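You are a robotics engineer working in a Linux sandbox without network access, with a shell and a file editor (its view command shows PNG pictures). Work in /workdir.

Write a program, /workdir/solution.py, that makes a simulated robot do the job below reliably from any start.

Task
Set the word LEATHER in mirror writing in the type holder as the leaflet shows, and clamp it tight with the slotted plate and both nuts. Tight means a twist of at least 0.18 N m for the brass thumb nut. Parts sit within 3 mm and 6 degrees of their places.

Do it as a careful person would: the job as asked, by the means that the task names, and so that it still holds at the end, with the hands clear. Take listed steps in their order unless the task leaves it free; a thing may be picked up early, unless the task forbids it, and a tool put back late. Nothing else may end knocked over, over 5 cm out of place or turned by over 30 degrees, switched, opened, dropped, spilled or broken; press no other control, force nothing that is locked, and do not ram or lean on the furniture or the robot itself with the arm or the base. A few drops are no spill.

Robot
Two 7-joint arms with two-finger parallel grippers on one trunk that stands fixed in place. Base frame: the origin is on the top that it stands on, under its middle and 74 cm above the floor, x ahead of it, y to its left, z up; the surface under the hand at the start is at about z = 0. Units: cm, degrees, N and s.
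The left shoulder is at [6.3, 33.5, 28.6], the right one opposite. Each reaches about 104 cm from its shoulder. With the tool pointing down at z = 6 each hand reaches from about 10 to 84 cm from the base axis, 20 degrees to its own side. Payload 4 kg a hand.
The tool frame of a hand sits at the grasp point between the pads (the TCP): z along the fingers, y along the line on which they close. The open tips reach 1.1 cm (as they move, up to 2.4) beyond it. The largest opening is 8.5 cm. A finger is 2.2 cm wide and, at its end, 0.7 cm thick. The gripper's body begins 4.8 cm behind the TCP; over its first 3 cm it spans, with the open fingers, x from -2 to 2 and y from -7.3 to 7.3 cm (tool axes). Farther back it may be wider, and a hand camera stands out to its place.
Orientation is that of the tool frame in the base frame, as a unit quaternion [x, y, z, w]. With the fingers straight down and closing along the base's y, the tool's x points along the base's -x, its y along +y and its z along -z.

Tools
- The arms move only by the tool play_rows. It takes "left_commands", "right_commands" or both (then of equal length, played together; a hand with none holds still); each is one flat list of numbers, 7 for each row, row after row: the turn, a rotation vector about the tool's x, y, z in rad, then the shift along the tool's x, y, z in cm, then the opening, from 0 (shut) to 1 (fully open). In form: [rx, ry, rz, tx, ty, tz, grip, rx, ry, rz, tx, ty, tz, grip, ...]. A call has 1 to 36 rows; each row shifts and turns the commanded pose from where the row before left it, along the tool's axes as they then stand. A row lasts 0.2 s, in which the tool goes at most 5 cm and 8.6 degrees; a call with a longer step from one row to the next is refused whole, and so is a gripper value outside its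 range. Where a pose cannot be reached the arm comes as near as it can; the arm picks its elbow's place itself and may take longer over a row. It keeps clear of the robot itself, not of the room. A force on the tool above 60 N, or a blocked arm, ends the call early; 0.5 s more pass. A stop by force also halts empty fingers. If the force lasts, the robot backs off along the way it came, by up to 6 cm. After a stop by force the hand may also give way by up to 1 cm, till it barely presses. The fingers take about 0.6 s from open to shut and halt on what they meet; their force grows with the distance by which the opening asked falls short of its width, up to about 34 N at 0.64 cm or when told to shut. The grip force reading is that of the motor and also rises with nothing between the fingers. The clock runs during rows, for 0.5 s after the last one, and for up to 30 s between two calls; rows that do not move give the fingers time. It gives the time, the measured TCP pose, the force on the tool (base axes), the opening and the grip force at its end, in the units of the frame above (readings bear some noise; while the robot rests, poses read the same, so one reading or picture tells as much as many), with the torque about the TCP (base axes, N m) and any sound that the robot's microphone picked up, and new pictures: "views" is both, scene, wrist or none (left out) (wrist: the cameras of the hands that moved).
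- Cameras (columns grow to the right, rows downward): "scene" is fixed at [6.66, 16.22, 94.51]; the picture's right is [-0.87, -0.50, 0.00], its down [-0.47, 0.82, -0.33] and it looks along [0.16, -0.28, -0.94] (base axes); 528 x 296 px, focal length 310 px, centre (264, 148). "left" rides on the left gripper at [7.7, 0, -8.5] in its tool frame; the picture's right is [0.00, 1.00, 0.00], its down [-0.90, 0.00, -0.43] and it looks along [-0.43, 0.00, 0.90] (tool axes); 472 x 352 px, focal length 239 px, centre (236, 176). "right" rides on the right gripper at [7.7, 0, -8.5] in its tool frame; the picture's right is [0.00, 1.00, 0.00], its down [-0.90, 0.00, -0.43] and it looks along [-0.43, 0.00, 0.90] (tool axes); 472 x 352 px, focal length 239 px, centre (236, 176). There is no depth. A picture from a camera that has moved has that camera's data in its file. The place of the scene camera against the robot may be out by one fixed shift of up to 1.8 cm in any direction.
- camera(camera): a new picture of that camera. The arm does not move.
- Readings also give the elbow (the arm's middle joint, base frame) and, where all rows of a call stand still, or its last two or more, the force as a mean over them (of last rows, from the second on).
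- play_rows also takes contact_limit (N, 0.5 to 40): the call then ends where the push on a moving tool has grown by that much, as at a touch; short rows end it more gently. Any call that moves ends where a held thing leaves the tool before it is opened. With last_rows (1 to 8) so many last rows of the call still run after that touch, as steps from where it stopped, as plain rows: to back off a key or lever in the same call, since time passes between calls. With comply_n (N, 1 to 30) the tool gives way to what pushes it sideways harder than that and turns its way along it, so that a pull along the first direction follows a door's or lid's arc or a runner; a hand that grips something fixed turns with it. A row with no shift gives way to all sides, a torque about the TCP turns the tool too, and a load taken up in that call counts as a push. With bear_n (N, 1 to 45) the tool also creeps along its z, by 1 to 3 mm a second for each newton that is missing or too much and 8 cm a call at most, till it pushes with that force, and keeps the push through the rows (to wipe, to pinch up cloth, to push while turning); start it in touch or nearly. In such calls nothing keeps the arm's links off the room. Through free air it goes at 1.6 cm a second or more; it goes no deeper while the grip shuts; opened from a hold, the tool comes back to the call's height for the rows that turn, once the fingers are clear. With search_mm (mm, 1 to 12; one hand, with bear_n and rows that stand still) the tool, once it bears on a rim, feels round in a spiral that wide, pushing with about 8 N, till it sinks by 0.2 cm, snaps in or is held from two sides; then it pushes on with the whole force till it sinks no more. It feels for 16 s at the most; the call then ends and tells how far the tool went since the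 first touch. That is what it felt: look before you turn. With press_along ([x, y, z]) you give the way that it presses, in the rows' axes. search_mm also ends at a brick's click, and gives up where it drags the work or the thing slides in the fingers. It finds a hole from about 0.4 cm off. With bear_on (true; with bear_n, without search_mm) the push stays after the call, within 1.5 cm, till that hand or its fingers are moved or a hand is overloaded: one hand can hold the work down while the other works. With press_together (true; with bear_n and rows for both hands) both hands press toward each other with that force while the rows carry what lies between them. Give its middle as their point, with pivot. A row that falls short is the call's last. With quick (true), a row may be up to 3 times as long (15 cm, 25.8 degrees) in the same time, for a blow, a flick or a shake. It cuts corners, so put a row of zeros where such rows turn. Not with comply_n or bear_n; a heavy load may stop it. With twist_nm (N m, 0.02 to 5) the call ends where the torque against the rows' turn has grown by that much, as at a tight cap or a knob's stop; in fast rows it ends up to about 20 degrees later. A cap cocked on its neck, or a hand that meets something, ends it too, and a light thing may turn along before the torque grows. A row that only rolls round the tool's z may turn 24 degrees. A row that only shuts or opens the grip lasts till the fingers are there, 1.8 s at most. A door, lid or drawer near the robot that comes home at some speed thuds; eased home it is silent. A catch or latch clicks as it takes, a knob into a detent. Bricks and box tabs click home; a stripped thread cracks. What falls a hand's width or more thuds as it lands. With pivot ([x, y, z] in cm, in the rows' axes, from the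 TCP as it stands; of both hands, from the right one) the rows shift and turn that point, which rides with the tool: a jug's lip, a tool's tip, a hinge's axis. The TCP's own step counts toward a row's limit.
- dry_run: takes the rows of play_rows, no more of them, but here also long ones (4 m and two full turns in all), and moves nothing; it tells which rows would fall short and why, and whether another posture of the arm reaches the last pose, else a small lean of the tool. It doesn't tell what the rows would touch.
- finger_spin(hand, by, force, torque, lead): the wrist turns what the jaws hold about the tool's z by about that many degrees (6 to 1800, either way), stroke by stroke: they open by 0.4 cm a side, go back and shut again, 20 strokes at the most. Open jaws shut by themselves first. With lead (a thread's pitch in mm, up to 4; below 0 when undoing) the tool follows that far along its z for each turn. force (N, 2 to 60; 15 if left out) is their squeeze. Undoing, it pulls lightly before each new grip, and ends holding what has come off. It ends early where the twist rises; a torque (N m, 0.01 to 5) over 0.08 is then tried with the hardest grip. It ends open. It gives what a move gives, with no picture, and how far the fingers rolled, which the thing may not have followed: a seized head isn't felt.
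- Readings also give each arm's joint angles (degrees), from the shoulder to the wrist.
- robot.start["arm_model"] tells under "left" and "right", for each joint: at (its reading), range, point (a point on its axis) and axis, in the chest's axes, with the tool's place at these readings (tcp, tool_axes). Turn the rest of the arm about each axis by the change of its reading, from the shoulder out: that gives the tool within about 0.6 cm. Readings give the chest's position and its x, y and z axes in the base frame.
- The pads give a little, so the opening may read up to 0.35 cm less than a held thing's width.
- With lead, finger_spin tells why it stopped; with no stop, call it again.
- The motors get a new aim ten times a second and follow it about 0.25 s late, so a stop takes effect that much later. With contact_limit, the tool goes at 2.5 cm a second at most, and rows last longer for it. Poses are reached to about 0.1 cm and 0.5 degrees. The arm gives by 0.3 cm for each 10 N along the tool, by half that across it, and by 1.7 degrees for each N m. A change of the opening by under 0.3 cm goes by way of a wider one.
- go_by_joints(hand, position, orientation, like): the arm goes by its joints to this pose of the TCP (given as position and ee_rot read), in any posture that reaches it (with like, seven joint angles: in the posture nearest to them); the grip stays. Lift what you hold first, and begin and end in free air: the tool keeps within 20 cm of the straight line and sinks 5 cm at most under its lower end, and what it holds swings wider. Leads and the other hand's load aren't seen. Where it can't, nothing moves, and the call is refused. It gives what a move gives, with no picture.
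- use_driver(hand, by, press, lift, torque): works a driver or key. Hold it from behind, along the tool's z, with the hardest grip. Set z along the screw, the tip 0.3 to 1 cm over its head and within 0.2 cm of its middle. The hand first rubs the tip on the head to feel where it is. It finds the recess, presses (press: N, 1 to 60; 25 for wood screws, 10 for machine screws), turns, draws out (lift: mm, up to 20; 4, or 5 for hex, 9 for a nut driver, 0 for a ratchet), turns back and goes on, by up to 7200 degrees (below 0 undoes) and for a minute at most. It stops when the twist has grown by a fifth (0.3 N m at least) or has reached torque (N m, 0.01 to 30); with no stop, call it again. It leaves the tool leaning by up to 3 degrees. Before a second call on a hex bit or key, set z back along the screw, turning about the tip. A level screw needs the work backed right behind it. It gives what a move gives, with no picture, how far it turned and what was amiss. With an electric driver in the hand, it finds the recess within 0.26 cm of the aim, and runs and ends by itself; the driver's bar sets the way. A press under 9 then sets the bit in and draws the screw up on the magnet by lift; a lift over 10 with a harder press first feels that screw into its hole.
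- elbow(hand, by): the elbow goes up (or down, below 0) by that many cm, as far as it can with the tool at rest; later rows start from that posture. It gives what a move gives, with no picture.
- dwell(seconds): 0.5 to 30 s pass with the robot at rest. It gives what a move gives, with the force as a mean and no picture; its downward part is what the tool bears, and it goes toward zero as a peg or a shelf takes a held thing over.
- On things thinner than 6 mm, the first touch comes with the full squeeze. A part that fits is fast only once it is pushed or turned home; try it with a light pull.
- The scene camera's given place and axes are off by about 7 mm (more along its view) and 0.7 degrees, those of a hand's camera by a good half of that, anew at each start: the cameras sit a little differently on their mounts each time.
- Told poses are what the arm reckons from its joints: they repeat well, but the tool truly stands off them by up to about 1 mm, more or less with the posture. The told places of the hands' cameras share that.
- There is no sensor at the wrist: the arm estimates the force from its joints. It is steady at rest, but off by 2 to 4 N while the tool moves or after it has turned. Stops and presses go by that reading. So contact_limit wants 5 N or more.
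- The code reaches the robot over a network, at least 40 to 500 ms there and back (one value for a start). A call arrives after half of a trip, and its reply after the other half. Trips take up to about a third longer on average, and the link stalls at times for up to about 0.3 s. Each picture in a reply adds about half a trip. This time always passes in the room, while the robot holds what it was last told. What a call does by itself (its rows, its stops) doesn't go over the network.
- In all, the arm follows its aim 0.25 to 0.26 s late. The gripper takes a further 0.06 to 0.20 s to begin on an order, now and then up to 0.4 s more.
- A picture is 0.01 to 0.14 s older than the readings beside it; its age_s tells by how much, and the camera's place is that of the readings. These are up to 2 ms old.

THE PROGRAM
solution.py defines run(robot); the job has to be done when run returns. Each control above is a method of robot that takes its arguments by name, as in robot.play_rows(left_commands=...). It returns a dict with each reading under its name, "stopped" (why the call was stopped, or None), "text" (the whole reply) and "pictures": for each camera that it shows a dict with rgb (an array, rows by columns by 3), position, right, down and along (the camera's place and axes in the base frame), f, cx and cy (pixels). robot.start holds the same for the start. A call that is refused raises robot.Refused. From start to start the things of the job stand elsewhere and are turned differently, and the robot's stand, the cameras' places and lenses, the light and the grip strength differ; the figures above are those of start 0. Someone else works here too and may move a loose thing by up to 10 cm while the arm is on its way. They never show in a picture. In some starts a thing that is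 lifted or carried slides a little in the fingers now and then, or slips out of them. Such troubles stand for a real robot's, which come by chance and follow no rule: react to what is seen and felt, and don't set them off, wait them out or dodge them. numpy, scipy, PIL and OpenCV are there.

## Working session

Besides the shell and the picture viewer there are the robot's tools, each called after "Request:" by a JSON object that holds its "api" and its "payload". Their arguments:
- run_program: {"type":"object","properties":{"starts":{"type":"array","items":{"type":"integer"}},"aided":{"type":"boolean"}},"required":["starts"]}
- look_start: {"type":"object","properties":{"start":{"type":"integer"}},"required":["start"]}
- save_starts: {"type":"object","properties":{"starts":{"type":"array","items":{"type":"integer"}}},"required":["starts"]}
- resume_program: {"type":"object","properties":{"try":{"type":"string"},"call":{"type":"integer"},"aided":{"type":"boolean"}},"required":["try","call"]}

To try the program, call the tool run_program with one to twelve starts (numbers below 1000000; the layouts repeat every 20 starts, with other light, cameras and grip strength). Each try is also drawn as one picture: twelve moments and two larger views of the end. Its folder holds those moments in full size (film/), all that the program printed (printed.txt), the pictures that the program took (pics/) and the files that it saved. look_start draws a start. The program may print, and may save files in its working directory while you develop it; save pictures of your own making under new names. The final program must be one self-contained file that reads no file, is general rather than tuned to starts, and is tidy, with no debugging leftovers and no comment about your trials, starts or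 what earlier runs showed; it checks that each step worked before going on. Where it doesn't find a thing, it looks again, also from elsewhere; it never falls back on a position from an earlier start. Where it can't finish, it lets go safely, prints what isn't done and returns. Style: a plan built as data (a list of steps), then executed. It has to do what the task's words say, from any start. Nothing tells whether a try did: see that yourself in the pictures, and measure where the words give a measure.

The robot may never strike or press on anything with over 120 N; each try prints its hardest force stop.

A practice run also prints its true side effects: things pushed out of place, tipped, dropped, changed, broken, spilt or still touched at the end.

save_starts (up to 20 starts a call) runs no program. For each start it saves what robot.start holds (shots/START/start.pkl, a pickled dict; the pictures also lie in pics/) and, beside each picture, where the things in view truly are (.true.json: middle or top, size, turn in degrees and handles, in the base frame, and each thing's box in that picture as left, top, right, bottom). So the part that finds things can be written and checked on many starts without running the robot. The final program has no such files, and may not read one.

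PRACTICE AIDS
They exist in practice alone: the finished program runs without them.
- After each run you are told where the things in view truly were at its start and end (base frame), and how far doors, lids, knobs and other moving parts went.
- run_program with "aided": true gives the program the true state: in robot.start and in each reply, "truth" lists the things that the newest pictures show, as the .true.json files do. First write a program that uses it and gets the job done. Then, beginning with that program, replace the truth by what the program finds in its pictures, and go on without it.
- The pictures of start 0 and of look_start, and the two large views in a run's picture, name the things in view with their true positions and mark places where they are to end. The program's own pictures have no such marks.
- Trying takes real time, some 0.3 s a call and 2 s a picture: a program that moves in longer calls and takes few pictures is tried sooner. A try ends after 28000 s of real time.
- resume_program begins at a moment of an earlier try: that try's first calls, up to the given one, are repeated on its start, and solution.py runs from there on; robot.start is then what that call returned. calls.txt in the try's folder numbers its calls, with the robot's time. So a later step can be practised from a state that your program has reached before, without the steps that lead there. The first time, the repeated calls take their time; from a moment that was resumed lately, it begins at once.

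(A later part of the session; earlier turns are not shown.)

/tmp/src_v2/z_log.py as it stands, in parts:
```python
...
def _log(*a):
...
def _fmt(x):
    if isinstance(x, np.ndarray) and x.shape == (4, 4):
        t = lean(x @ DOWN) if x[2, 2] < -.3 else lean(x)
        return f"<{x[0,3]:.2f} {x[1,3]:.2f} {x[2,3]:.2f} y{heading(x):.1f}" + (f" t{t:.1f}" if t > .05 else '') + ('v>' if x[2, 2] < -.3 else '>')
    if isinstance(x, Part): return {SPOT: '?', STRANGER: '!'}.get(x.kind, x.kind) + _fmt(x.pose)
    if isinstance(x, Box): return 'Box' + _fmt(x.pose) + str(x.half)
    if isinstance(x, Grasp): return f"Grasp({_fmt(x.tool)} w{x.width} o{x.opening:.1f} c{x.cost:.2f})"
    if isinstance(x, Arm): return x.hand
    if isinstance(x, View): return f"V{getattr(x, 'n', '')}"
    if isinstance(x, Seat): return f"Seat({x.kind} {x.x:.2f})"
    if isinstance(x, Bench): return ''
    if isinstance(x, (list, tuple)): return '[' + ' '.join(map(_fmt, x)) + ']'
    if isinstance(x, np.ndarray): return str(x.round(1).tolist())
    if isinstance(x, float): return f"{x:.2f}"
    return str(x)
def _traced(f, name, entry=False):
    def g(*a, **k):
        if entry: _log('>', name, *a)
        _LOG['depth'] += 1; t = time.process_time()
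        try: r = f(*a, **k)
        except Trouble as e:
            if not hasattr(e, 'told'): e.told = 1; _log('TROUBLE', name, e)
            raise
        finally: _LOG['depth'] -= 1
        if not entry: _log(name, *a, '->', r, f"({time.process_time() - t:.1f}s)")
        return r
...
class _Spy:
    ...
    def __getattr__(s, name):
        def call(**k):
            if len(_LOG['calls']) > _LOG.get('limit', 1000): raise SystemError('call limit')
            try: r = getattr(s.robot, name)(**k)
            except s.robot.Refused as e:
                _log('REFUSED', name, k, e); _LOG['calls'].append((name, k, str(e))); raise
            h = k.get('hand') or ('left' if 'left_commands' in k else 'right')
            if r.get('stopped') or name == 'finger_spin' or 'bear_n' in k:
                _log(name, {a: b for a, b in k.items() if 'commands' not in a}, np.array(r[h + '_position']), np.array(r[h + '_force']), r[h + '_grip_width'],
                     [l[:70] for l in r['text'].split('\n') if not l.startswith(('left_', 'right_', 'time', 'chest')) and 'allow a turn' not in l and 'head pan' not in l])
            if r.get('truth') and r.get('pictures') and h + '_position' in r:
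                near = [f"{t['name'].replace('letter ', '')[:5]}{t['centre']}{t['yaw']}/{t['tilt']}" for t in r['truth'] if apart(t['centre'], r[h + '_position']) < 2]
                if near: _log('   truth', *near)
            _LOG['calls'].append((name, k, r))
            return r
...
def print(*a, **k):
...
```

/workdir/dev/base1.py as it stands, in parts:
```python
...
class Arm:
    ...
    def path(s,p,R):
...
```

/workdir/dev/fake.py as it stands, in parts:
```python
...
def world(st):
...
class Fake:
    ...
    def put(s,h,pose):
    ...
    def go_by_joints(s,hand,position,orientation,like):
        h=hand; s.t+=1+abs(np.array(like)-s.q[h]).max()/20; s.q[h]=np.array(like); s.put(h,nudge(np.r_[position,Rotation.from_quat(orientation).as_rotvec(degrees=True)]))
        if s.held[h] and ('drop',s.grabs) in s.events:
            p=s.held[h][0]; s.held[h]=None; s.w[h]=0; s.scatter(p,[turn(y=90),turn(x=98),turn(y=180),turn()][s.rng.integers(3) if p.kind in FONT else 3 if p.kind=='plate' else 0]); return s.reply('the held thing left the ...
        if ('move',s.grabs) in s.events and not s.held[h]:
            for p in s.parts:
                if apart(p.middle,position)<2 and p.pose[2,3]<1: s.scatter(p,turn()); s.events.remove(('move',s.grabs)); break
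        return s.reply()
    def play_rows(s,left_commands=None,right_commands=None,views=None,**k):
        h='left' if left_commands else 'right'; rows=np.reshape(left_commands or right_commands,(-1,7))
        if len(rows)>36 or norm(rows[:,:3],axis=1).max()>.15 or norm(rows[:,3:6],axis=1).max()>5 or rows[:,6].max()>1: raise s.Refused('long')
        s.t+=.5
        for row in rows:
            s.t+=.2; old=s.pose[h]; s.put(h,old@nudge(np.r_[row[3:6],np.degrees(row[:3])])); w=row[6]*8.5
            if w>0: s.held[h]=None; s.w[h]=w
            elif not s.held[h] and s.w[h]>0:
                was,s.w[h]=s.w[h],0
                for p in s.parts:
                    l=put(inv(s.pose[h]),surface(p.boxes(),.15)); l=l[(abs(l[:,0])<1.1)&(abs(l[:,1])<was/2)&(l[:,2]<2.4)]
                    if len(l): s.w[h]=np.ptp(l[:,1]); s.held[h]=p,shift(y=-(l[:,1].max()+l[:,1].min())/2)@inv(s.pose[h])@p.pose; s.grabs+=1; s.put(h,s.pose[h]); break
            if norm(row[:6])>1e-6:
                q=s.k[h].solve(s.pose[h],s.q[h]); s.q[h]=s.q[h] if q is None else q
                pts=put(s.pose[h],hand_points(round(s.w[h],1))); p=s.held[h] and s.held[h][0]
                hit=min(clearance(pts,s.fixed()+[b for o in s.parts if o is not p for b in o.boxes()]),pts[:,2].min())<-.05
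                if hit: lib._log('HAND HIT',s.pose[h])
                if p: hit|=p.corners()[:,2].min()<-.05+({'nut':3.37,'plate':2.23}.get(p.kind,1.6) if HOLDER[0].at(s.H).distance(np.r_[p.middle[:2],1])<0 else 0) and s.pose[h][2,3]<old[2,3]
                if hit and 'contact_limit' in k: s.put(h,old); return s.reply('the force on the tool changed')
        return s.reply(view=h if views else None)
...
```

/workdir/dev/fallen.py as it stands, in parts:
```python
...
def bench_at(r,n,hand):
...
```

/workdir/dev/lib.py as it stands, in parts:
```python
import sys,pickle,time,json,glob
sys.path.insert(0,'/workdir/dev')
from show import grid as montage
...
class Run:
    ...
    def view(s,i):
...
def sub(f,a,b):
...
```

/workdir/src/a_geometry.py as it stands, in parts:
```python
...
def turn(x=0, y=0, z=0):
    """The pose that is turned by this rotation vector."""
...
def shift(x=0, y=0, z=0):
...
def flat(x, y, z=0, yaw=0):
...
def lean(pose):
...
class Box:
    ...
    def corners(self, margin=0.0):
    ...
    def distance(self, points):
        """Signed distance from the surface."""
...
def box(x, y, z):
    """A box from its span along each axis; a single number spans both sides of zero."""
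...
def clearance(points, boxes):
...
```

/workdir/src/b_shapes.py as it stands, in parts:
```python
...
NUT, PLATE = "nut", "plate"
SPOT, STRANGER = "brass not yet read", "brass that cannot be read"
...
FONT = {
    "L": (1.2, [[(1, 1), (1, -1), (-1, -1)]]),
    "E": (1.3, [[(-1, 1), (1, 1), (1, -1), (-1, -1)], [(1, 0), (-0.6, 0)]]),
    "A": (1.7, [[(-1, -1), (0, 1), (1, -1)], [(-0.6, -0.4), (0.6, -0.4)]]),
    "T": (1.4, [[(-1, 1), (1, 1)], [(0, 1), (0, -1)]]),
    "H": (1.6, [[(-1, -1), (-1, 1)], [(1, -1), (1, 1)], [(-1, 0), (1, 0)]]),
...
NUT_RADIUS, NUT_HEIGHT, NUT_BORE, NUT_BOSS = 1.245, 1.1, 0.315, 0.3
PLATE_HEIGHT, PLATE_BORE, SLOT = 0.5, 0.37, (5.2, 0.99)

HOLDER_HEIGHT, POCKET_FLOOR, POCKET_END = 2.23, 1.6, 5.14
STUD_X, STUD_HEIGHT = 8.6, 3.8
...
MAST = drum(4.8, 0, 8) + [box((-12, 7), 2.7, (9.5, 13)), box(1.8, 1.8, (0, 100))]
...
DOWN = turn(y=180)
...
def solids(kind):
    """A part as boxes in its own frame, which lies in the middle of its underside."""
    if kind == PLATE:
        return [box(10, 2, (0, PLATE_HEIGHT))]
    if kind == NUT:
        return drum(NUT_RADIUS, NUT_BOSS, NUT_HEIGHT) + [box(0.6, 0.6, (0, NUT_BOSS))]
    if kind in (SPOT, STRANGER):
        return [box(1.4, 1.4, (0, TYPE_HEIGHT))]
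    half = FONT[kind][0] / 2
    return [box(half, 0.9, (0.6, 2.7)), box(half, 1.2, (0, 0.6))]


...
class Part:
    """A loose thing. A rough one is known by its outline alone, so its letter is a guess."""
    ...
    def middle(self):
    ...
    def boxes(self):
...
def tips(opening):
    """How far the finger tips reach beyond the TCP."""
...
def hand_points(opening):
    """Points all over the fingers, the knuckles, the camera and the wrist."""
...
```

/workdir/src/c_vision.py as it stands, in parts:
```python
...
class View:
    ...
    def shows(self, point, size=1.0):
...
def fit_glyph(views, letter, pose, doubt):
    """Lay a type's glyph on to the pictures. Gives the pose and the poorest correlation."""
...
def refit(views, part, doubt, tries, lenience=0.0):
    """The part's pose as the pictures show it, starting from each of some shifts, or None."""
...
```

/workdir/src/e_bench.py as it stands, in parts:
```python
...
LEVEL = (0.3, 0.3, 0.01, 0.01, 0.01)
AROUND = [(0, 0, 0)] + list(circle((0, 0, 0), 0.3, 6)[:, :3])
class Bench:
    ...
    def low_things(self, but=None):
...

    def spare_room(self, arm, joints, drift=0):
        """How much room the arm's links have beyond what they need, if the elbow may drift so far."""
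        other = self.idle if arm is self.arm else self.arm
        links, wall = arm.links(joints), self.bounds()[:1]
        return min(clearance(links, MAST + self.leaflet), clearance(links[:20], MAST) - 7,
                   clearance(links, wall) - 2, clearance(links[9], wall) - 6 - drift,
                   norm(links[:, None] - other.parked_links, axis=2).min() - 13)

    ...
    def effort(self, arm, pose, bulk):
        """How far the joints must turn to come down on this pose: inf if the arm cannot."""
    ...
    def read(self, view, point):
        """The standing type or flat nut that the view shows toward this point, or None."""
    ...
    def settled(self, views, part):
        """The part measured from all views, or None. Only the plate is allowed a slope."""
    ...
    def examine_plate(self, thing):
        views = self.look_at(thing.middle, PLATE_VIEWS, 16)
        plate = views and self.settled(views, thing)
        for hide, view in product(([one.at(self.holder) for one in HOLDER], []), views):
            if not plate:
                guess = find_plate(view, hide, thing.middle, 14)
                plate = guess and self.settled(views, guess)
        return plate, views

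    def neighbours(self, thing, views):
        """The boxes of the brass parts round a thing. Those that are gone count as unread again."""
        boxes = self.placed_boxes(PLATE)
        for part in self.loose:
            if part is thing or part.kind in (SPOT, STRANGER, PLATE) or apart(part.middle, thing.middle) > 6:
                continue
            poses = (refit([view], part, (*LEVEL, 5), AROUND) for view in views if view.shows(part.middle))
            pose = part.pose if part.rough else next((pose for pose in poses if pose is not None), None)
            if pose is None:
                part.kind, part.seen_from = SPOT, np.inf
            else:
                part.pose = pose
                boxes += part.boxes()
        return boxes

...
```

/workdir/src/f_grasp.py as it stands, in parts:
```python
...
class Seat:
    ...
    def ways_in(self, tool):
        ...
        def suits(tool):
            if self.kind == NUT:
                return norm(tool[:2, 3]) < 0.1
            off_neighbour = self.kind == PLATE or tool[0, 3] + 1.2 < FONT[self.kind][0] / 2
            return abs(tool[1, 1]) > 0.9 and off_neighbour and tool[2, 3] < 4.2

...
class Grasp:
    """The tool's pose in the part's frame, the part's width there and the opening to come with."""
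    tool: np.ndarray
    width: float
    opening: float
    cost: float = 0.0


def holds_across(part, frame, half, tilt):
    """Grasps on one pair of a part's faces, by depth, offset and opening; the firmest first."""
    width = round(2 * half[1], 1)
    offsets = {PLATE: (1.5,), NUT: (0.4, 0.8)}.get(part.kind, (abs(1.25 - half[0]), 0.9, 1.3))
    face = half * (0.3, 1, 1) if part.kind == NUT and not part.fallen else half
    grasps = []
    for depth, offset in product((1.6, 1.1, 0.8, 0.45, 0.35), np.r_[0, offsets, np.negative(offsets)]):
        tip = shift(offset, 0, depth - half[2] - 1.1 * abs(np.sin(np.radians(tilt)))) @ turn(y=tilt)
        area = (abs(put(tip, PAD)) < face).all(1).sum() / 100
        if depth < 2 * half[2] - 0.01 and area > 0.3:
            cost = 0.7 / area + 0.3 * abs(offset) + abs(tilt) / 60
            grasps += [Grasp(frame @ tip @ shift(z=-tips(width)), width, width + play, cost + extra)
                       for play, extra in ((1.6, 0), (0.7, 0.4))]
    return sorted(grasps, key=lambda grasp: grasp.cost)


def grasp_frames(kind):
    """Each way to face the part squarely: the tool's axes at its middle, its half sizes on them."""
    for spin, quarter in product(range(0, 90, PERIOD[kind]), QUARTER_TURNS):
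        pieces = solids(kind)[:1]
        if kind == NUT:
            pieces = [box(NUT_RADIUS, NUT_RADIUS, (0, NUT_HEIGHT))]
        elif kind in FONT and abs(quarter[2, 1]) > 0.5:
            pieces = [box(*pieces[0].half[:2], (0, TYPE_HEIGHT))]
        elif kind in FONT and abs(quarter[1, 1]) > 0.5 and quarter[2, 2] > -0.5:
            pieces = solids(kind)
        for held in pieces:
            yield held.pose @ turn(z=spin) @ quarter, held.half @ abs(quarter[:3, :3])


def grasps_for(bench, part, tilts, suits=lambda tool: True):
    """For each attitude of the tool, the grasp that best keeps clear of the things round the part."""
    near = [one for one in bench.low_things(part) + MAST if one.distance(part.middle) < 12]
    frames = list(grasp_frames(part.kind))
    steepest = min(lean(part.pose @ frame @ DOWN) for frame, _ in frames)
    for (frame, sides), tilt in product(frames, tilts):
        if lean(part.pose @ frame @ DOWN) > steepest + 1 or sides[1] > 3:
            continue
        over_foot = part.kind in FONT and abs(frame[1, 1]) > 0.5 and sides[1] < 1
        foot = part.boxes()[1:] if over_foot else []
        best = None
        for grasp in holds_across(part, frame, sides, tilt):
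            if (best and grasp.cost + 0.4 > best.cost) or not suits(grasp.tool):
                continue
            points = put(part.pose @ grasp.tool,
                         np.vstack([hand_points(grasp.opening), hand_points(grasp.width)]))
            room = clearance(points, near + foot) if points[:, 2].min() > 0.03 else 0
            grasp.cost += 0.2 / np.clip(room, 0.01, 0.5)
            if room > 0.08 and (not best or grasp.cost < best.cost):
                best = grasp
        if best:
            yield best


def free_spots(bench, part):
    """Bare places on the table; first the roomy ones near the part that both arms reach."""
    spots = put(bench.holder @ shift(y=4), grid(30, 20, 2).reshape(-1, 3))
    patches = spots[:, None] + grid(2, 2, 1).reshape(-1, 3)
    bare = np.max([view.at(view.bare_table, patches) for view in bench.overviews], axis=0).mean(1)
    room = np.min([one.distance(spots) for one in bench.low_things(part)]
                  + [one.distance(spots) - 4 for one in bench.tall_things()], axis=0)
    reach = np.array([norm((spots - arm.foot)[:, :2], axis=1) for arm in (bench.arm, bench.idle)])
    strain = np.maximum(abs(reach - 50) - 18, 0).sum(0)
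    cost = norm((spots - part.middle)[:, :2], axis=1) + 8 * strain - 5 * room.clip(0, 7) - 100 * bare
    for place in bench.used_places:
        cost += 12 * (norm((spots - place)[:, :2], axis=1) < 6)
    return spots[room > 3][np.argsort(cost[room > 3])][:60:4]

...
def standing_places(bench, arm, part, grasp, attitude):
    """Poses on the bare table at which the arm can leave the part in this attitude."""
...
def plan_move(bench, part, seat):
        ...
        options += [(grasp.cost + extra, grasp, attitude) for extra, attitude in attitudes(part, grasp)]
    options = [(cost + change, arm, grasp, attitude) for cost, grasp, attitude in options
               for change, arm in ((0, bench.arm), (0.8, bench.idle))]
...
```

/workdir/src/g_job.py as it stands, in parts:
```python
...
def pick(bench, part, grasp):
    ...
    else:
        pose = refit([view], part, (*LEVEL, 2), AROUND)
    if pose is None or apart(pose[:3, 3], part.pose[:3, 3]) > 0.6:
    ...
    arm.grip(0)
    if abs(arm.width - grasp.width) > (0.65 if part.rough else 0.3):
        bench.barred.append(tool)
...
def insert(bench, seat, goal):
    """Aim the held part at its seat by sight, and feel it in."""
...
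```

```bash
cd /workdir/dev; cat > /tmp/t.py <<'E'
import sys; sys.path.insert(0,'/workdir/dev')
from lib import *
r=Run('015_start132')
for i in(237,247,257):
    v=r.view(i); P=flat(32.64,16.27,0,122)
    print([round(float(fit_glyph([v],'H',shift(*o)@P,(*LEVEL,2))[1]),2) for o in AROUND], [round(float(fit_glyph([v],'H',shift(*o+np.array((3,3,0)))@P,(*LEVEL,2))[1]),2) for o in AROUND])
sub('g_','pose = refit([view], part, (*LEVEL, 2), AROUND)','pose = refit([view], part, (*LEVEL, 2), AROUND, 0.06)')
E
python /tmp/t.py; (python fake.py "[0,4,8,18]" > /tmp/o0 2>&1 & python fake.py "[17,7,13]" "[('drop',3),('drop',9),('drop',13)]" > /tmp/o1 2>&1; wait); cat /tmp/o0 /tmp/o1 | cut -c1-200
```

```text
[0.82, 0.33, 0.0, 0.66, 0.0, 0.0, 0.55] [0.0, 0.0, 0.0, 0.0, 0.0, 0.0, 0.0]
[0.79, 0.46, 0.39, 0.67, 0.0, 0.0, 0.59] [0.0, 0.0, 0.0, 0.0, 0.0, 0.0, 0.0]
[0.96, 0.0, 0.0, 0.0, 0.96, 0.95, 0.0] [0.0, 0.0, 0.0, 0.0, 0.0, 0.0, 0.0]
== 0
LEATHER is set and clamped.
sim 985 real 28 calls 403 pics 105 grabs 10 hits 1
== 4
LEATHER is set and clamped.
sim 948 real 28 calls 404 pics 105 grabs 11 hits 1
== 8
LEATHER is set and clamped.
sim 982 real 27 calls 410 pics 104 grabs 11 hits 1
== 18
LEATHER is set and clamped.
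sim 1172 real 34 calls 467 pics 112 grabs 13 hits 1
== 17
Trying to set the E type: the E slipped out of the fingers
Trying to set the E type: the E slipped out of the fingers
Trying to set the R type: the R slipped out of the fingers
LEATHER is set and clamped.
sim 1468 real 58 calls 664 pics 166 grabs 20 hits 2
== 7
Trying to set the A type: the A slipped out of the fingers
Trying to set the E type: the E slipped out of the fingers
Trying to set the R type: the R slipped out of the fingers
LEATHER is set and clamped.
sim 1471 real 57 calls 669 pics 169 grabs 20 hits 1
== 13
Trying to set the A type: the A slipped out of the fingers
Trying to set the R type: the R slipped out of the fingers
Trying to set the R type: no R is to be seen
Trying to set the R type: the R slipped out of the fingers
LEATHER is set and clamped.
sim 1473 real 56 calls 664 pics 187 grabs 18 hits 2
```

```bash
cd /workdir/dev; awk '/EVENT R/{f=1} f' /tmp/fake13.txt | cut -c1-260 | head -30; grep -B3 "HAND HIT" /tmp/fake13.txt /tmp/fake17.txt | cut -c1-200
```

```text
290  EVENT R<23.55 10.17 0.75 y-7.1 t90.0>
290  go_by_joints {'hand': 'left', 'position': [30.007732142078723, 9.587445347346648, 9.081098717556758], 'orientation': [-0.7070128826681348, 0.7072006671966912, 5.5871143265517885e-06, 5.1607262829031885e-06], 'like': [44.06344034098916, 24.227190279115774,
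291  TROUBLE insert the R slipped out of the fingers
291 PRINT Trying to set the R type: the R slipped out of the fingers
298 stock [plate<30.68 21.91 1.31 y4.0> nut<23.39 -1.79 0.00 y-0.0> V<38.81 0.10 0.55 y-90.0> M<44.21 6.70 0.53 y-90.0> nut<28.99 -13.89 0.00 y-0.0> L<25.54 10.24 -0.03 y82.8> ?<23.95 9.66 0.00 y0.0>]
302  holder [V299 V301] <30.00 4.51 0.00 y-90.0>
302  settled  [V299 V301] L<30.00 -0.02 1.60 y-90.0> -> L<29.99 -0.01 1.58 y-89.9> (0.1s)
302 in_seat  Seat(L 4.53) [V299 V301] -> L<4.51 -0.01 1.58 y0.1> (0.1s)
302  holder [V299 V301] <30.00 4.51 0.00 y-90.0>
302  settled  [V299 V301] E<30.00 1.24 1.60 y-90.0> -> E<30.00 1.23 1.56 y-89.9> (0.1s)
302 in_seat  Seat(E 3.27) [V299 V301] -> E<3.28 -0.00 1.56 y0.1> (0.1s)
302  holder [V299 V301] <30.00 4.51 0.00 y-90.0>
302  settled  [V299 V301] A<30.00 2.75 1.60 y-90.0> -> A<29.99 2.61 1.59 y-90.3> (0.1s)
302 in_seat  Seat(A 1.76) [V299 V301] -> A<1.89 -0.01 1.59 y-0.3> (0.1s)
302  holder [V299 V301] <30.00 4.51 0.00 y-90.0>
302  settled  [V299 V301] T<30.00 4.31 1.60 y-90.0> -> T<30.00 4.27 1.57 y-90.1> (0.1s)
302 in_seat  Seat(T 0.20) [V299 V301] -> T<0.24 0.00 1.57 y-0.1> (0.1s)
302  holder [V299 V301] <30.00 4.51 0.00 y-90.0>
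302  settled  [V299 V301] H<30.00 5.82 1.60 y-90.0> -> H<29.99 5.78 1.56 y-90.0> (0.1s)
302 in_seat  Seat(H -1.31) [V299 V301] -> H<-1.27 -0.00 1.56 y-0.0> (0.1s)
302  holder [V299 V301] <30.00 4.51 0.00 y-90.0>
302  settled  [V299 V301] E<30.00 7.28 1.60 y-90.0> -> E<30.00 7.26 1.55 y-90.0> (0.1s)
302 in_seat  Seat(E -2.77) [V299 V301] -> E<-2.75 -0.00 1.55 y-0.1> (0.1s)
312  fit_fallen [V303 V305 V307 V309 V311] [23.7, 9.8, 1.0] [R plate nut nut] [Box<30.00 4.50 1.11 y-90.0>[10.5   2.4   1.11] Box<30.00 4.50 0.20 y-90.0>[12.7  1.2  0.2] Box<30.00 -4.10 1.90 y-90.0>[0.3 0.3 1.9] Box<30.00 13.10 1.90 y-90.0>[0.3 0.3 1.9] Box<27
312 examine  ?<23.95 9.66 0.00 y0.0> -> nut<24.70 10.00 0.84 y143.2 t85.4> (1.9s)
312 plan_move  nut<24.70 10.00 0.84 y143.2 t85.4> Seat(R -4.29) -> [left Grasp(<-2.08 0.00 0.55 y180.0 t90.0> w2.5 o4.1 c0.95) <16.18 2.05 0.67 y112.2 t45.0> False] (1.0s)
312 > pick  nut<24.70 10.00 0.84 y143.2 t85.4> Grasp(<-2.08 0.00 0.55 y180.0 t90.0> w2.5 o4.1 c0.95)
319 > set_down  <16.18 2.05 0.67 y112.2 t45.0>
319  route  [24.3, 10.0, 5.0] [16.6, 1.0, 2.5] -> [] (0.2s)
322  play_rows {'contact_limit': 6} [16.6, 1.0, 3.5] [0.0, 0.0, 0.0] 2.44 [the force on the tool changed]
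/tmp/fake13.txt-398 > pick  R<14.85 3.66 1.33 y114.4 t102.8> Grasp(<-2.30 0.00 3.27 y180.0 t55.0v> w1.8 o3.4 c2.02)
/tmp/fake13.txt-405 > set_down  <22.00 4.51 0.00 y52.6>
/tmp/fake13.txt-405  route  [17.3, 0.9, 4.8] [20.6, 2.7, 3.3] -> [] (0.1s)
/tmp/fake13.txt:408  HAND HIT <20.60 2.68 3.11 y-127.4 t55.0v>
--
/tmp/fake13.txt-516 > insert  Seat(plate 0.00) <0.00 0.00 2.23 y180.0>
/tmp/fake13.txt-519  load V518 plate<-0.00 -0.01 2.34 y0.0v> at <30.00 4.49 5.49 y89.9> moved 0.00
/tmp/fake13.txt-519  holder [V518] <29.99 4.49 0.00 y-90.1>
/tmp/fake13.txt:521  HAND HIT <30.00 4.50 4.43 y89.9v>
--
/tmp/fake17.txt-295 > pick  E<25.27 14.10 2.79 y-60.0 t1.5v> Grasp(<0.00 -1.07 -1.26 y90.0 t35.0> w1.3 o2.9 c2.31)
/tmp/fake17.txt-302 > set_down  <37.68 -21.74 1.27 y80.0 t98.0>
/tmp/fake17.txt-302  route  [26.2, 14.7, 6.0] [38.8, -21.9, 2.5] -> [[37.0, -3.4, 0.0]] (0.1s)
/tmp/fake17.txt:308  HAND HIT <38.77 -21.93 2.35 y-10.0 t47.0v>
--
/tmp/fake17.txt-497 > insert  Seat(plate 0.00) <0.00 0.00 2.23 y180.0>
/tmp/fake17.txt-500  load V499 plate<-0.00 0.01 2.35 y0.0v> at <20.00 4.52 5.52 y90.1> moved 0.01
/tmp/fake17.txt-500  holder [V499] <20.01 4.49 0.00 y-89.8>
/tmp/fake17.txt:502  HAND HIT <20.00 4.47 4.40 y90.2v>
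```

```bash
cd /workdir/dev; cat > /tmp/t.py <<'E'
import sys; sys.path.insert(0,'/workdir/dev')
from lib import *
sub('e_','''            poses = (refit([view], part, (*LEVEL, 5), AROUND) for view in views if view.shows(part.middle))
            pose = part.pose if part.rough else next((pose for pose in poses if pose is not None), None)
            if pose is None:
                part.kind, part.seen_from = SPOT, np.inf
            else:
                part.pose = pose
                boxes += part.boxes()
''','''            fits = [part.pose if part.rough else refit([view], part, (*LEVEL, 5), AROUND)
                    for view in views if view.shows(part.middle)]
            poses = [pose for pose in fits if pose is not None]
            if poses and len(poses) >= len(fits) / 2:
                part.pose = poses[0]
                boxes += part.boxes()
            else:
                part.kind, part.seen_from = SPOT, np.inf
''')
sub('z_','''    if isinstance(x, Box): return''','''    if isinstance(x, list) and len(x) > 2 and isinstance(x[0], Box): return ''
    if isinstance(x, Box): return''')
sub('z_',"if 'commands' not in a}","if 'commands' not in a and a not in ('position', 'orientation', 'like')}")
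sub('z_',"_log('REFUSED', name, k, e)","_log('REFUSED', name, *[np.array(b) for b in k.values() if isinstance(b, list)], str(e)[:60])")
s=open('fake.py').read()
s=s.replace("else 3 if p.kind=='plate' else 0])","else 3 if p.kind=='plate' else 2*s.rng.integers(2)])")
s=s.replace("            if w>0: s.held[h]=None; s.w[h]=w\n","""            if w>0 and s.held[h] and s.held[h][0].corners()[:,2].min()<.7:
                p=s.held[h][0]; A=[turn(),turn(y=180),turn(y=90),turn(y=-90)]+([turn(x=98),turn(x=-98)] if p.kind in FONT else [turn(y=90)@turn(z=a) for a in range(0,360,30)] if abs(lean(p.pose)-90)<25 else [])
                up=max((a[2,:3] for a in (A if p.kind in FONT or len(A)>4 else A[:2])),key=lambda u:u@p.pose[2,:3]); m=p.middle
                p.pose=turn(*Rotation.align_vectors([[0,0,1]],[p.pose[:3,:3]@up])[0].as_rotvec(degrees=True))@p.pose; p.pose=shift(*(m-p.middle)[:2],-p.corners()[:,2].min())@p.pose
            if w>0: s.held[h]=None; s.w[h]=w
""")
open('fake.py','w').write(s)
E
python /tmp/t.py; (python fake.py "[0,20,40,60]" "[('drop',9)]" > /tmp/o0 2>&1 & python fake.py "[13,14,15]" "[('drop',3),('drop',9),('drop',13)]" > /tmp/o1 2>&1; wait); cat /tmp/o0 /tmp/o1 | cut -c1-200; for s in 0 20 40 60; do awk '/EVENT/{f=1} f' /tmp/fake$s.txt | grep "EVENT\|plan_move" | cut -c1-200|head -4; done
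```

```text
Still running in the background as job /tmp/bash_jobs.1000/b5ef9c47871a (pid 5540).
```

```bash
cat /tmp/o0 /tmp/o1 | cut -c1-200; for s in 0 20 40 60; do awk '/EVENT/{f=1} f' /tmp/fake$s.txt | grep "EVENT\|plan_move" | cut -c1-200|head -6; done
```

```text
== 0
Trying to start the right nut: the nut slipped out of the fingers
LEATHER is set and clamped.
sim 1116 real 52 calls 470 pics 120 grabs 13 hits 2
== 20
Trying to start the right nut: the nut slipped out of the fingers
LEATHER is set and clamped.
sim 1115 real 52 calls 471 pics 120 grabs 13 hits 2
== 40
Trying to start the right nut: the nut slipped out of the fingers
LEATHER is set and clamped.
sim 1106 real 84 calls 488 pics 123 grabs 14 hits 2
== 60
Trying to start the right nut: the nut slipped out of the fingers
LEATHER is set and clamped.
sim 1058 real 33 calls 450 pics 117 grabs 12 hits 2
== 13
Trying to set the A type: the A slipped out of the fingers
Trying to set the R type: the R slipped out of the fingers
Trying to lay on the slotted plate: the plate slipped out of the fingers
Trying to lay on the slotted plate: there is no way to take hold of the plate
Trying to lay on the slotted plate: there is no way to take hold of the plate
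Trying to lay on the slotted plate: there is no way to take hold of the plate
Trying to lay on the slotted plate: there is no way to take hold of the plate
Trying to lay on the slotted plate: there is no way to take hold of the plate
Not done: lay on the slotted plate; start the right nut; start the left nut; tighten the left nut; tighten the right nut; try the left nut again; see that both nuts are down; proofread the clamped wor
sim 793 real 484 calls 423 pics 129 grabs 13 hits 0
== 14
Trying to set the E type: the E slipped out of the fingers
Trying to set the E type: there is no way to take hold of the E
Trying to set the E type: there is no way to take hold of the T
Trying to set the E type: there is no way to take hold of the T
Trying to set the E type: there is no way to take hold of the E
Trying to set the E type: there is no way to take hold of the T
Trying to set the E type: there is no way to take hold of the T
Trying to set the E type: there is no way to take hold of the T
Not done: set the E type; set the A type; set the T type; set the H type; set the E type; set the R type; proofread the word; lay on the slotted plate; start the right nut; start the left nut; tighten
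sim 292 real 34 calls 177 pics 69 grabs 3 hits 0
278  EVENT nut<14.27 -8.80 1.10 y5.5v>
294 plan_move  nut<14.27 -8.80 1.09 y-180.0v> Seat(nut 8.60) -> [right Grasp(<-1.60 0.00 -1.50 y0.0 t55.0> w2.5 o4.1 c2.57) <31.34 -14.12 1.25 y-60.0 t90.0> False] (19.7s)
319 plan_move  nut<31.41 -14.17 1.29 y-0.1 t90.8> Seat(nut 8.60) -> [right Grasp(<-2.08 0.00 0.55 y180.0 t90.0> w2.5 o4.1 c0.80) <37.45 -17.69 0.67 y160.0 t45.0> False] (0.2s)
338 plan_move  nut<17.32 -15.90 0.00 y-0.0> Seat(nut 8.60) -> [left Grasp(<0.00 0.00 2.74 y0.0v> w2.5 o4.1 c1.65) <8.60 0.00 3.37 y30.0> True] (0.2s)
364 plan_move  nut<37.01 -17.55 0.00 y-0.0> Seat(nut -8.60) -> [left Grasp(<0.00 0.00 2.74 y0.0v> w2.5 o4.1 c1.65) <-8.60 0.00 3.37 y-15.0> True] (0.2s)
278  EVENT nut<14.36 -1.66 1.10 y22.5v>
293 plan_move  nut<14.38 -1.64 1.10 y-180.0v> Seat(nut 8.60) -> [right Grasp(<-0.41 1.54 -1.50 y-75.0 t55.0> w2.5 o4.1 c2.57) <33.67 -15.78 1.29 y-115.0 t90.0> False] (19.1s)
320 plan_move  nut<33.74 -15.85 1.28 y-100.4 t90.8> Seat(nut 8.60) -> [right Grasp(<-2.08 0.00 0.55 y180.0 t90.0> w2.5 o4.1 c0.80) <37.54 -21.53 0.67 y174.5 t45.0> False] (0.3s)
339 plan_move  nut<17.29 -15.90 0.00 y-0.0> Seat(nut 8.60) -> [left Grasp(<0.00 0.00 2.74 y0.0v> w2.5 o4.1 c1.65) <8.60 0.00 3.37 y30.0> True] (0.2s)
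365 plan_move  nut<37.06 -21.48 0.00 y-0.0> Seat(nut -8.60) -> [left Grasp(<0.00 0.00 2.74 y0.0v> w2.5 o4.1 c1.65) <-8.60 0.00 3.37 y-15.0> True] (0.2s)
277  EVENT nut<19.07 -4.79 1.10 y29.7v>
289 plan_move  nut<19.07 -4.79 1.09 y-180.0v> Seat(nut 8.60) -> [right Grasp(<0.00 0.00 -1.64 y180.0> w2.5 o4.1 c0.82) <15.01 -1.51 1.10 y-140.0v> False] (29.8s)
309 plan_move  nut<15.04 -1.49 1.11 y-180.0v> Seat(nut 8.60) -> [right Grasp(<-0.41 1.54 -1.50 y-75.0 t55.0> w2.5 o4.1 c2.57) <33.66 -15.79 1.29 y-115.0 t90.0> False] (20.8s)
337 plan_move  nut<33.70 -15.84 1.27 y-100.4 t90.8> Seat(nut 8.60) -> [right Grasp(<-2.08 0.00 0.55 y180.0 t90.0> w2.5 o4.1 c0.80) <37.53 -21.53 0.67 y174.5 t45.0> False] (0.3s)
356 plan_move  nut<17.32 -15.90 0.00 y-0.0> Seat(nut 8.60) -> [left Grasp(<0.00 0.00 2.74 y0.0v> w2.5 o4.1 c1.65) <8.60 0.00 3.37 y30.0> True] (0.2s)
382 plan_move  nut<37.10 -21.52 0.00 y-0.0> Seat(nut -8.60) -> [left Grasp(<0.00 0.00 2.74 y0.0v> w2.5 o4.1 c1.65) <-8.60 0.00 3.37 y-15.0> True] (0.2s)
277  EVENT nut<12.68 -0.34 1.25 y-71.6 t90.0>
290 plan_move  nut<17.29 -15.90 0.00 y-0.0> Seat(nut 8.60) -> [left Grasp(<0.00 0.00 2.74 y0.0v> w2.5 o4.1 c1.65) <8.60 0.00 3.37 y30.0> True] (0.2s)
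325 plan_move  nut<12.66 -0.32 1.23 y-163.4 t90.1> Seat(nut -8.60) -> [left Grasp(<-2.27 0.00 1.55 y180.0 t55.0v> w2.5 o4.1 c1.62) <15.18 -1.73 0.25 y128.1 t25.0> False] (1.1s)
345 plan_move  nut<15.00 -1.50 0.00 y-0.0> Seat(nut -8.60) -> [left Grasp(<0.00 0.00 2.74 y0.0v> w2.5 o4.1 c1.65) <-8.60 0.00 3.37 y-15.0> True] (0.8s)
```

```bash
kill -- -$(cat /tmp/bash_jobs.1000/b5ef9c47871a/pid); cd /workdir/dev; awk '/EVENT plate/{f=1} f' /tmp/fake13.txt | cut -c1-260 | head -12; grep -h "plan_move.*plate" /tmp/fake13.txt | head -1| cut -c1-200; echo; awk '/EVENT/{f=1} f' /tmp/fake14.txt | cut -c1-400 | head -16; grep -h "calibrated\|find_board" /tmp/fake14.txt; echo;  grep -h "EVENT\|plan_move\|TROUB" /tmp/fake15.txt | tail -6 | cut -c1-200
```

```text
394  EVENT plate<23.11 8.46 0.00 y70.8>
394  go_by_joints {'hand': 'right'} [30.0, 4.5, 7.8] [0.0, 0.0, 0.0] 0 [the held thing left the tool]
395  TROUBLE insert the plate slipped out of the fingers
395 PRINT Trying to lay on the slotted plate: the plate slipped out of the fingers
402 stock [nut<23.39 -1.79 0.00 y-0.0> V<38.81 0.10 0.55 y-90.0> M<44.21 6.70 0.53 y-90.0> nut<28.99 -13.89 0.00 y-0.0> L<25.53 10.08 -0.03 y80.2> plate<23.11 8.45 0.01 y70.7 t0.1>]
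406  settled  [V403 V405] plate<23.11 8.45 0.01 y70.7 t0.1> -> plate<23.11 8.45 0.00 y70.7> (0.1s)
406 examine  plate<23.11 8.45 0.01 y70.7 t0.1> -> plate<23.11 8.45 0.00 y70.7> (0.3s)
406  TROUBLE plan_move there is no way to take hold of the plate
406 PRINT Trying to lay on the slotted plate: there is no way to take hold of the plate
410  settled  [V407 V409] plate<23.11 8.45 0.00 y70.7> -> plate<23.11 8.45 0.00 y70.6> (0.1s)
410 examine  plate<23.11 8.45 0.00 y70.7> -> plate<23.11 8.45 0.00 y70.6> (0.3s)
410  TROUBLE plan_move there is no way to take hold of the plate
384 plan_move  plate<30.70 21.90 1.40 y4.0> Seat(plate 0.00) -> [right Grasp(<0.00 0.00 2.34 y0.0v> w4.0 o5.6 c1.07) <0.00 0.00 2.23 y180.0> True] (0.0s)

 80  EVENT E<33.69 5.36 0.65 y-52.6 t90.0>
 80  go_by_joints {'hand': 'left'} [30.0, 2.1, 9.1] [0.0, 0.0, 0.0] 0 [the held thing left the tool]
 81  TROUBLE insert the E slipped out of the fingers
 81 PRINT Trying to set the E type: the E slipped out of the fingers
 88 stock [?<44.57 -10.12 0.00 y0.0> ?<24.31 -17.65 0.00 y0.0> plate<38.91 26.64 1.34 y2.0> A<23.11 12.81 -0.20 y-66.1> V<38.80 0.10 0.55 y-89.6> T<15.61 4.83 -0.41 y169.7> M<44.20 6.68 0.56 y-89.9> R<26.31 -11.76 -0.13 y-20.9> nut<30.51 -11.70 0.03 y-0.0> nut<40.00 -11.69 0.00 y-0.0> ?<34.39 4.24 0.00 y0.0>]
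 92  holder [V89 V91] <30.00 4.52 -0.01 y-90.0>
 92  settled  [V89 V91] L<30.00 -0.01 1.59 y-90.0> -> L<30.00 0.02 1.55 y-90.0> (0.1s)
 92 in_seat  Seat(L 4.53) [V89 V91] -> L<4.51 0.00 1.56 y-0.0> (0.1s)
104  fit_fallen [V93 V95 V97 V99 V101 V103] [34.5, 4.3, 0.9] [E A T H E R plate nut nut]  -> E<33.67 5.37 0.68 y-177.0 t90.9> (1.0s)
104 examine  ?<34.39 4.24 0.00 y0.0> -> E<33.67 5.37 0.68 y-177.0 t90.9> (2.4s)
104  TROUBLE plan_move there is no way to take hold of the E
104 PRINT Trying to set the E type: there is no way to take hold of the E
116  fit_fallen [V105 V107 V109 V111 V113 V115] [34.5, 4.3, 0.8] [E A T H E R plate nut nut]  -> T<33.67 5.37 0.71 y134.5 t92.0> (1.0s)
116 examine  E<33.67 5.37 0.68 y-177.0 t90.9> -> T<33.67 5.37 0.71 y134.5 t92.0> (2.6s)
116  TROUBLE plan_move there is no way to take hold of the T
116 PRINT Trying to set the E type: there is no way to take hold of the T
 20 calibrated left <30.00 4.50 0.00 y-90.0> [0.2, -0.2, -0.4] [-0.7, -0.1, 0.3]
 20 find_board V15 [30.0, 4.5, 0.0] -> Box<41.49 5.71 0.50 y90.0>[11.2  5.   0.5] (0.2s)

403 plan_move  E<43.43 23.05 1.27 y-69.0 t97.9> Seat(E -2.77) -> [right Grasp(<0.00 1.96 3.07 y-90.0 t55.0v> w1.3 o2.9 c1.36) <41.99 26.50 0.00 y-149.0> False] (1.0s)
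436 plan_move  E<41.99 26.50 0.00 y31.0> Seat(E -2.77) -> [right Grasp(<-0.60 0.00 3.57 y0.0v> w1.8 o3.4 c0.98) <-2.77 0.00 1.60 y0.0> True] (0.1s)
464 plan_move  R<38.20 -10.10 0.00 y-180.0> Seat(R -4.29) -> [right Grasp(<-0.50 0.00 3.57 y0.0v> w1.8 o3.4 c0.89) <-4.29 0.00 1.60 y0.0> True] (0.1s)
497 plan_move  plate<28.20 24.41 1.40 y167.2> Seat(plate 0.00) -> [right Grasp(<0.00 0.00 2.34 y0.0v> w4.0 o5.6 c1.07) <0.00 0.00 2.23 y180.0> True] (0.0s)
523 plan_move  nut<37.80 -19.40 0.00 y-0.0> Seat(nut 8.60) -> [right Grasp(<0.00 0.00 2.74 y0.0v> w2.5 o4.1 c1.65) <8.60 0.00 3.37 y135.0> True] (0.3s)
552 plan_move  nut<27.29 -20.29 0.00 y-0.0> Seat(nut -8.60) -> [left Grasp(<0.00 0.00 2.74 y0.0v> w2.5 o4.1 c1.65) <-8.60 0.00 3.37 y45.0> True] (0.2s)bash: kill: (-5540) - No such process
```

```bash
cd /workdir/dev; cat > /tmp/t.py <<'E'
import sys; sys.path.insert(0,'/workdir/dev')
from fake import *
from fallen import bench_at
r=Run('015_start133'); b=bench_at(r,285,'left'); parts,H,B,L,R=world(int(r.name)); b.rest=R; b.leaflet=[L]
b.loose=[p for p in parts if p.kind in('M','V','nut')]; print(len(b.placed))
q=Part(PLATE,flat(23.11,8.45,0,70.7)); b.loose+=[q,Part('L',flat(25.53,10.08,0,80))]
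t=time.time(); G=list(grasps_for(b,q,(0,20,-20))); print(time.time()-t,[lib._fmt(g) for g in G])
for g in G[:2]:
    t=time.time(); P=list(standing_places(b,b.arm,q,g,turn())); print(len(P),time.time()-t,b.effort(b.arm,q.pose@g.tool,hand_points(g.opening)))
print(free_spots(b,q)[:,:2].tolist())
E
python /tmp/t.py; grep -o "(.\{4,6\}s)$" /tmp/fake13.txt | head; grep "(.\{4,6\}s)$" /tmp/fake13.txt | cut -c1-200; tail -1 /tmp/fake13.txt
```

```text
7
0.0887906551361084 []
[[15.967901804644914, 2.453099836802204], [17.96439562827247, 4.4565998772856155], [13.97140798101736, 0.4495997963187932], [13.967904872589433, 2.4495967283742752], [21.960886383955504, 6.463603026196955], [38.002899141534506, -17.508335291045398], [38.006402249962434, -19.508332223100886], [40.00990229044585, -21.504826046728432], [41.99588678878962, -13.501335210078578], [15.960895587789057, 6.453093700913168], [39.99939296516206, -15.504835250561987], [42.006396114073404, -19.501326006245023], [41.936333945514825, 20.49861263486462], [43.93282776914238, 22.50211267534803], [34.00640838585147, -19.515338439956743]]
423 END t 793 cpu 481.68
```

```bash
cd /workdir/dev; cat > /tmp/t.py <<'E'
import sys; sys.path.insert(0,'/workdir/dev')
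from lib import *
sub('f_','''    opening: float
    cost: float = 0.0
''','''    opening: float
    cost: float = 0.0
    width_doubt: float = 0.3
''')
sub('f_','{PLATE: (1.5,), NUT','{PLATE: (1.5, 3, 4), NUT')
sub('f_','''        if kind == NUT:
            pieces = [box(NUT_RADIUS''','''        if kind == PLATE:
            pieces = pieces + PLATE_RAILS
        elif kind == NUT:
            pieces = [box(NUT_RADIUS''')
sub('b_','''0.37, (5.2, 0.99)
''','''0.37, (5.2, 0.99)
PLATE_RAILS = [box(SLOT[0], (s, 2 * s), (0, PLATE_HEIGHT)) for s in (-1, 1)]
''')
sub('f_','''            off_neighbour = self.kind == PLATE or tool[0, 3] + 1.2 < FONT[self.kind][0] / 2
''','''            if self.kind == PLATE:
                return abs(tool[0, 3]) < 2 and abs(tool[1, 3]) < 0.1
            off_neighbour = tool[0, 3] + 1.2 < FONT[self.kind][0] / 2
''')
sub('f_','''                       for play, extra in ((1.6, 0), (0.7, 0.4))]''','''                       for play, extra in ((min(1.6, 1.3 * width), 0), (0.7, 0.4))]''')
sub('f_','cost = 0.7 / area + 0.3 * abs(offset) + abs(tilt) / 60','cost = 0.7 / area + 0.3 * abs(offset) + abs(frame[1, 3]) + abs(tilt) / 60')
sub('f_','''    near = [one for one in bench.low_things(part) + MAST if one.distance(part.middle) < 12]
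    frames = list(grasp_frames(part.kind))
''','''    near, frames = bench.things_near(part), list(grasp_frames(part.kind))
''')
sub('f_','''            points = put(part.pose @ grasp.tool,
                         np.vstack([hand_points(grasp.opening), hand_points(grasp.width)]))
            room = clearance(points, near + foot) if points[:, 2].min() > 0.03 else 0
''','''            room = grasp.room(part, near + foot)
''')
sub('f_','''    width_doubt: float = 0.3
''','''    width_doubt: float = 0.3

    def room(self, part, boxes):
        points = np.vstack([hand_points(self.opening), hand_points(self.width)])
        points = put(part.pose @ self.tool, points)
        return clearance(points, boxes) if points[:, 2].min() > 0.03 else 0
''')
sub('f_','''def free_spots(''','''def blunt_grasps(bench, part):
    """Wide grasps from above, which leave it to the fingers to square a hemmed-in part."""
    near, height = bench.things_near(part), part.corners()[:, 2].max() - 0.7 + tips(2.0)
    for yaw, offset in product(range(0, 360, 10), (0, 0.5, -0.5)):
        tool = flat(*part.middle[:2], height, yaw) @ shift(offset) @ DOWN
        grasp = Grasp(inv(part.pose) @ tool, 2.0, 4.4, 6 + abs(offset), 1.2)
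        room = grasp.room(part, near)
        if room > 0.08:
            grasp.cost += 0.2 / room
            yield grasp


def free_spots(''')
sub('f_','''    options = [(cost + change''','''    if part.kind != PLATE:
        options += [(grasp.cost + 8, grasp, part.pose) for grasp in blunt_grasps(bench, part)]
    options = [(cost + change''')
sub('e_','''    def spare_room(''','''    def things_near(self, part):
        return [one for one in self.low_things(part) + MAST if one.distance(part.middle) < 14]

    def spare_room(''')
sub('e_','''                plate = guess and self.settled(views, guess)
''','''                plate = guess and self.settled(views, guess)
        self.neighbours(thing, views)
''')
sub('g_','> (0.65 if part.rough else 0.3):','> grasp.width_doubt + 0.35 * part.rough:')
sub('z_',"_log('TROUBLE', name, e)","_log('TROUBLE', name, e, f'({time.process_time() - t:.1f}s)')")
E
python /tmp/t.py; (timeout 250 python fake.py "[13]" "[('drop',3),('drop',9),('drop',13)]" > /tmp/o0 2>&1 & timeout 250 python fake.py "[14]" "[('drop',3),('drop',9),('drop',13)]" > /tmp/o1 2>&1; wait); cat /tmp/o0 /tmp/o1 | cut -c1-200; for s in 13 14; do grep "EVENT\|plan_move" /tmp/fake$s.txt | grep -v "True\] (0" | cut -c1-200|head -12; done
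```

```text
== 14
Trying to set the E type: the E slipped out of the fingers
Trying to set the H type: the H slipped out of the fingers
Trying to set the R type: the R slipped out of the fingers
LEATHER is set and clamped.
sim 1353 real 69 calls 626 pics 160 grabs 19 hits 1
 24 plan_move  L<34.00 -1.20 0.00 y155.9> Seat(L 4.53) -> [left Grasp(<-0.90 0.00 4.07 y180.0v> w1.8 o3.4 c1.54) <4.53 0.00 1.60 y0.0> True] (1.5s)
 85  EVENT A<15.22 -8.50 0.85 y-153.8 t90.0>
135 plan_move  A<15.23 -8.50 0.86 y-14.8 t91.4> Seat(A 1.76) -> [left Grasp(<-2.40 0.00 3.27 y0.0 t55.0v> w1.8 o3.4 c2.02) <16.00 2.51 0.00 y-132.8> False] (0.8s)
288  EVENT R<23.55 10.17 0.75 y-7.1 t90.0>
310 plan_move  nut<24.70 10.00 0.84 y143.2 t85.4> Seat(R -4.29) -> [left Grasp(<-2.08 0.00 0.55 y180.0 t90.0> w2.5 o4.1 c0.95) <16.18 2.05 0.67 y112.2 t45.0> False] (1.6s)
335 plan_move  R<15.62 3.29 0.78 y168.7 t91.8> Seat(R -4.29) -> [left Grasp(<-2.30 0.00 3.27 y180.0 t55.0v> w1.8 o3.4 c2.02) <16.00 2.51 0.00 y95.7> False] (1.1s)
 24 plan_move  L<33.70 2.18 0.00 y130.9> Seat(L 4.53) -> [left Grasp(<-0.00 -0.85 4.61 y90.0 t20.0v> w1.2 o1.9 c2.66) <36.01 -19.50 0.00 y130.9> False] (1.6s)
 80  EVENT E<33.69 5.36 0.65 y-52.6 t90.0>
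104 plan_move  E<33.67 5.37 0.68 y-177.0 t90.9> Seat(E 3.27) -> [left Grasp(<-2.46 -0.05 1.61 y-88.1 t89.1> w2.0 o4.4 c6.28) <18.61 -2.62 0.71 y-157.0 t90.9> False] (1.2s)
132 plan_move  E<18.75 -2.90 0.68 y-179.8 t91.1> Seat(E 3.27) -> [left Grasp(<-2.20 0.00 3.27 y0.0 t55.0v> w1.8 o3.4 c2.02) <40.01 -21.50 0.00 y-53.0> False] (1.0s)
257  EVENT H<46.12 -21.62 1.27 y167.3 t98.0>
281 plan_move  H<46.11 -21.60 1.29 y168.0 t98.5> Seat(H -1.31) -> [right Grasp(<-0.00 1.62 3.48 y90.0 t35.0v> w1.6 o3.2 c1.79) <47.91 -19.57 0.00 y-112.0> False] (2.3s)
372  EVENT R<17.75 1.33 2.70 y84.4v>
390 plan_move  R<17.79 1.36 2.76 y-97.7 t0.4v> Seat(R -4.29) -> [right Grasp(<0.00 -1.42 -0.46 y90.0 t35.0> w1.5 o3.1 c1.40) <16.56 7.30 1.27 y-117.7 t98.0> False] (2.7s)
419 plan_move  R<16.57 7.29 1.30 y61.4 t98.5> Seat(R -4.29) -> [right Grasp(<-0.00 2.42 2.78 y90.0 t35.0v> w1.5 o3.1 c2.84) <17.98 0.54 0.00 y21.4> False] (0.7s)
```

```bash
cd /workdir/dev; tail -4 /tmp/fake13.txt | cut -c1-200; timeout 100 python -c "
import faulthandler,sys; faulthandler.dump_traceback_later(70,exit=True)
sys.argv=['fake.py','[13]',\"[('drop',3),('drop',9),('drop',13)]\"]
import runpy; runpy.run_path('fake.py',run_name='__main__')" 2>&1 | grep -v z_log | head -20 | cut -c1-150
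```

```text
384 plan_move  plate<30.70 21.90 1.40 y4.0> Seat(plate 0.00) -> [right Grasp(<0.00 0.00 2.34 y0.0v> w4.0 o5.6 c1.07) <0.00 0.00 2.23 y180.0> True] (0.1s)
385 > pick  plate<30.70 21.90 1.40 y4.0> Grasp(<0.00 0.00 2.34 y0.0v> w4.0 o5.6 c1.07)
392 load V391 plate<-0.00 -0.01 2.34 y-0.0v> at <30.67 21.92 1.40 y3.9> moved 0.01
393 > insert  Seat(plate 0.00) <0.00 0.00 2.23 y180.0>
Timeout (0:01:10)!
Thread 0x00007f622ceaa780 (most recent call first):
  File "/workdir/src/a_geometry.py", line 87 in distance
  File "/workdir/src/a_geometry.py", line 121 in <genexpr>
  File "/workdir/src/a_geometry.py", line 121 in clearance
  File "fake.py", line 66 in scatter
  File "fake.py", line 70 in go_by_joints
  File "/workdir/src/d_arm.py", line 100 in call
  File "/workdir/src/d_arm.py", line 143 in swing
  File "/workdir/src/e_bench.py", line 105 in hop
  File "/workdir/src/e_bench.py", line 115 in travel
  File "/workdir/src/g_job.py", line 56 in lower_over
  File "/workdir/src/g_job.py", line 83 in insert
  File "/workdir/src/g_job.py", line 151 in advance
  File "/workdir/src/g_job.py", line 182 in set_part
  File "/workdir/src/g_job.py", line 262 in carry_out
  File "/workdir/src/g_job.py", line 274 in run
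  File "fake.py", line 106 in <module>
  File "<frozen runpy>", line 88 in _run_code
```

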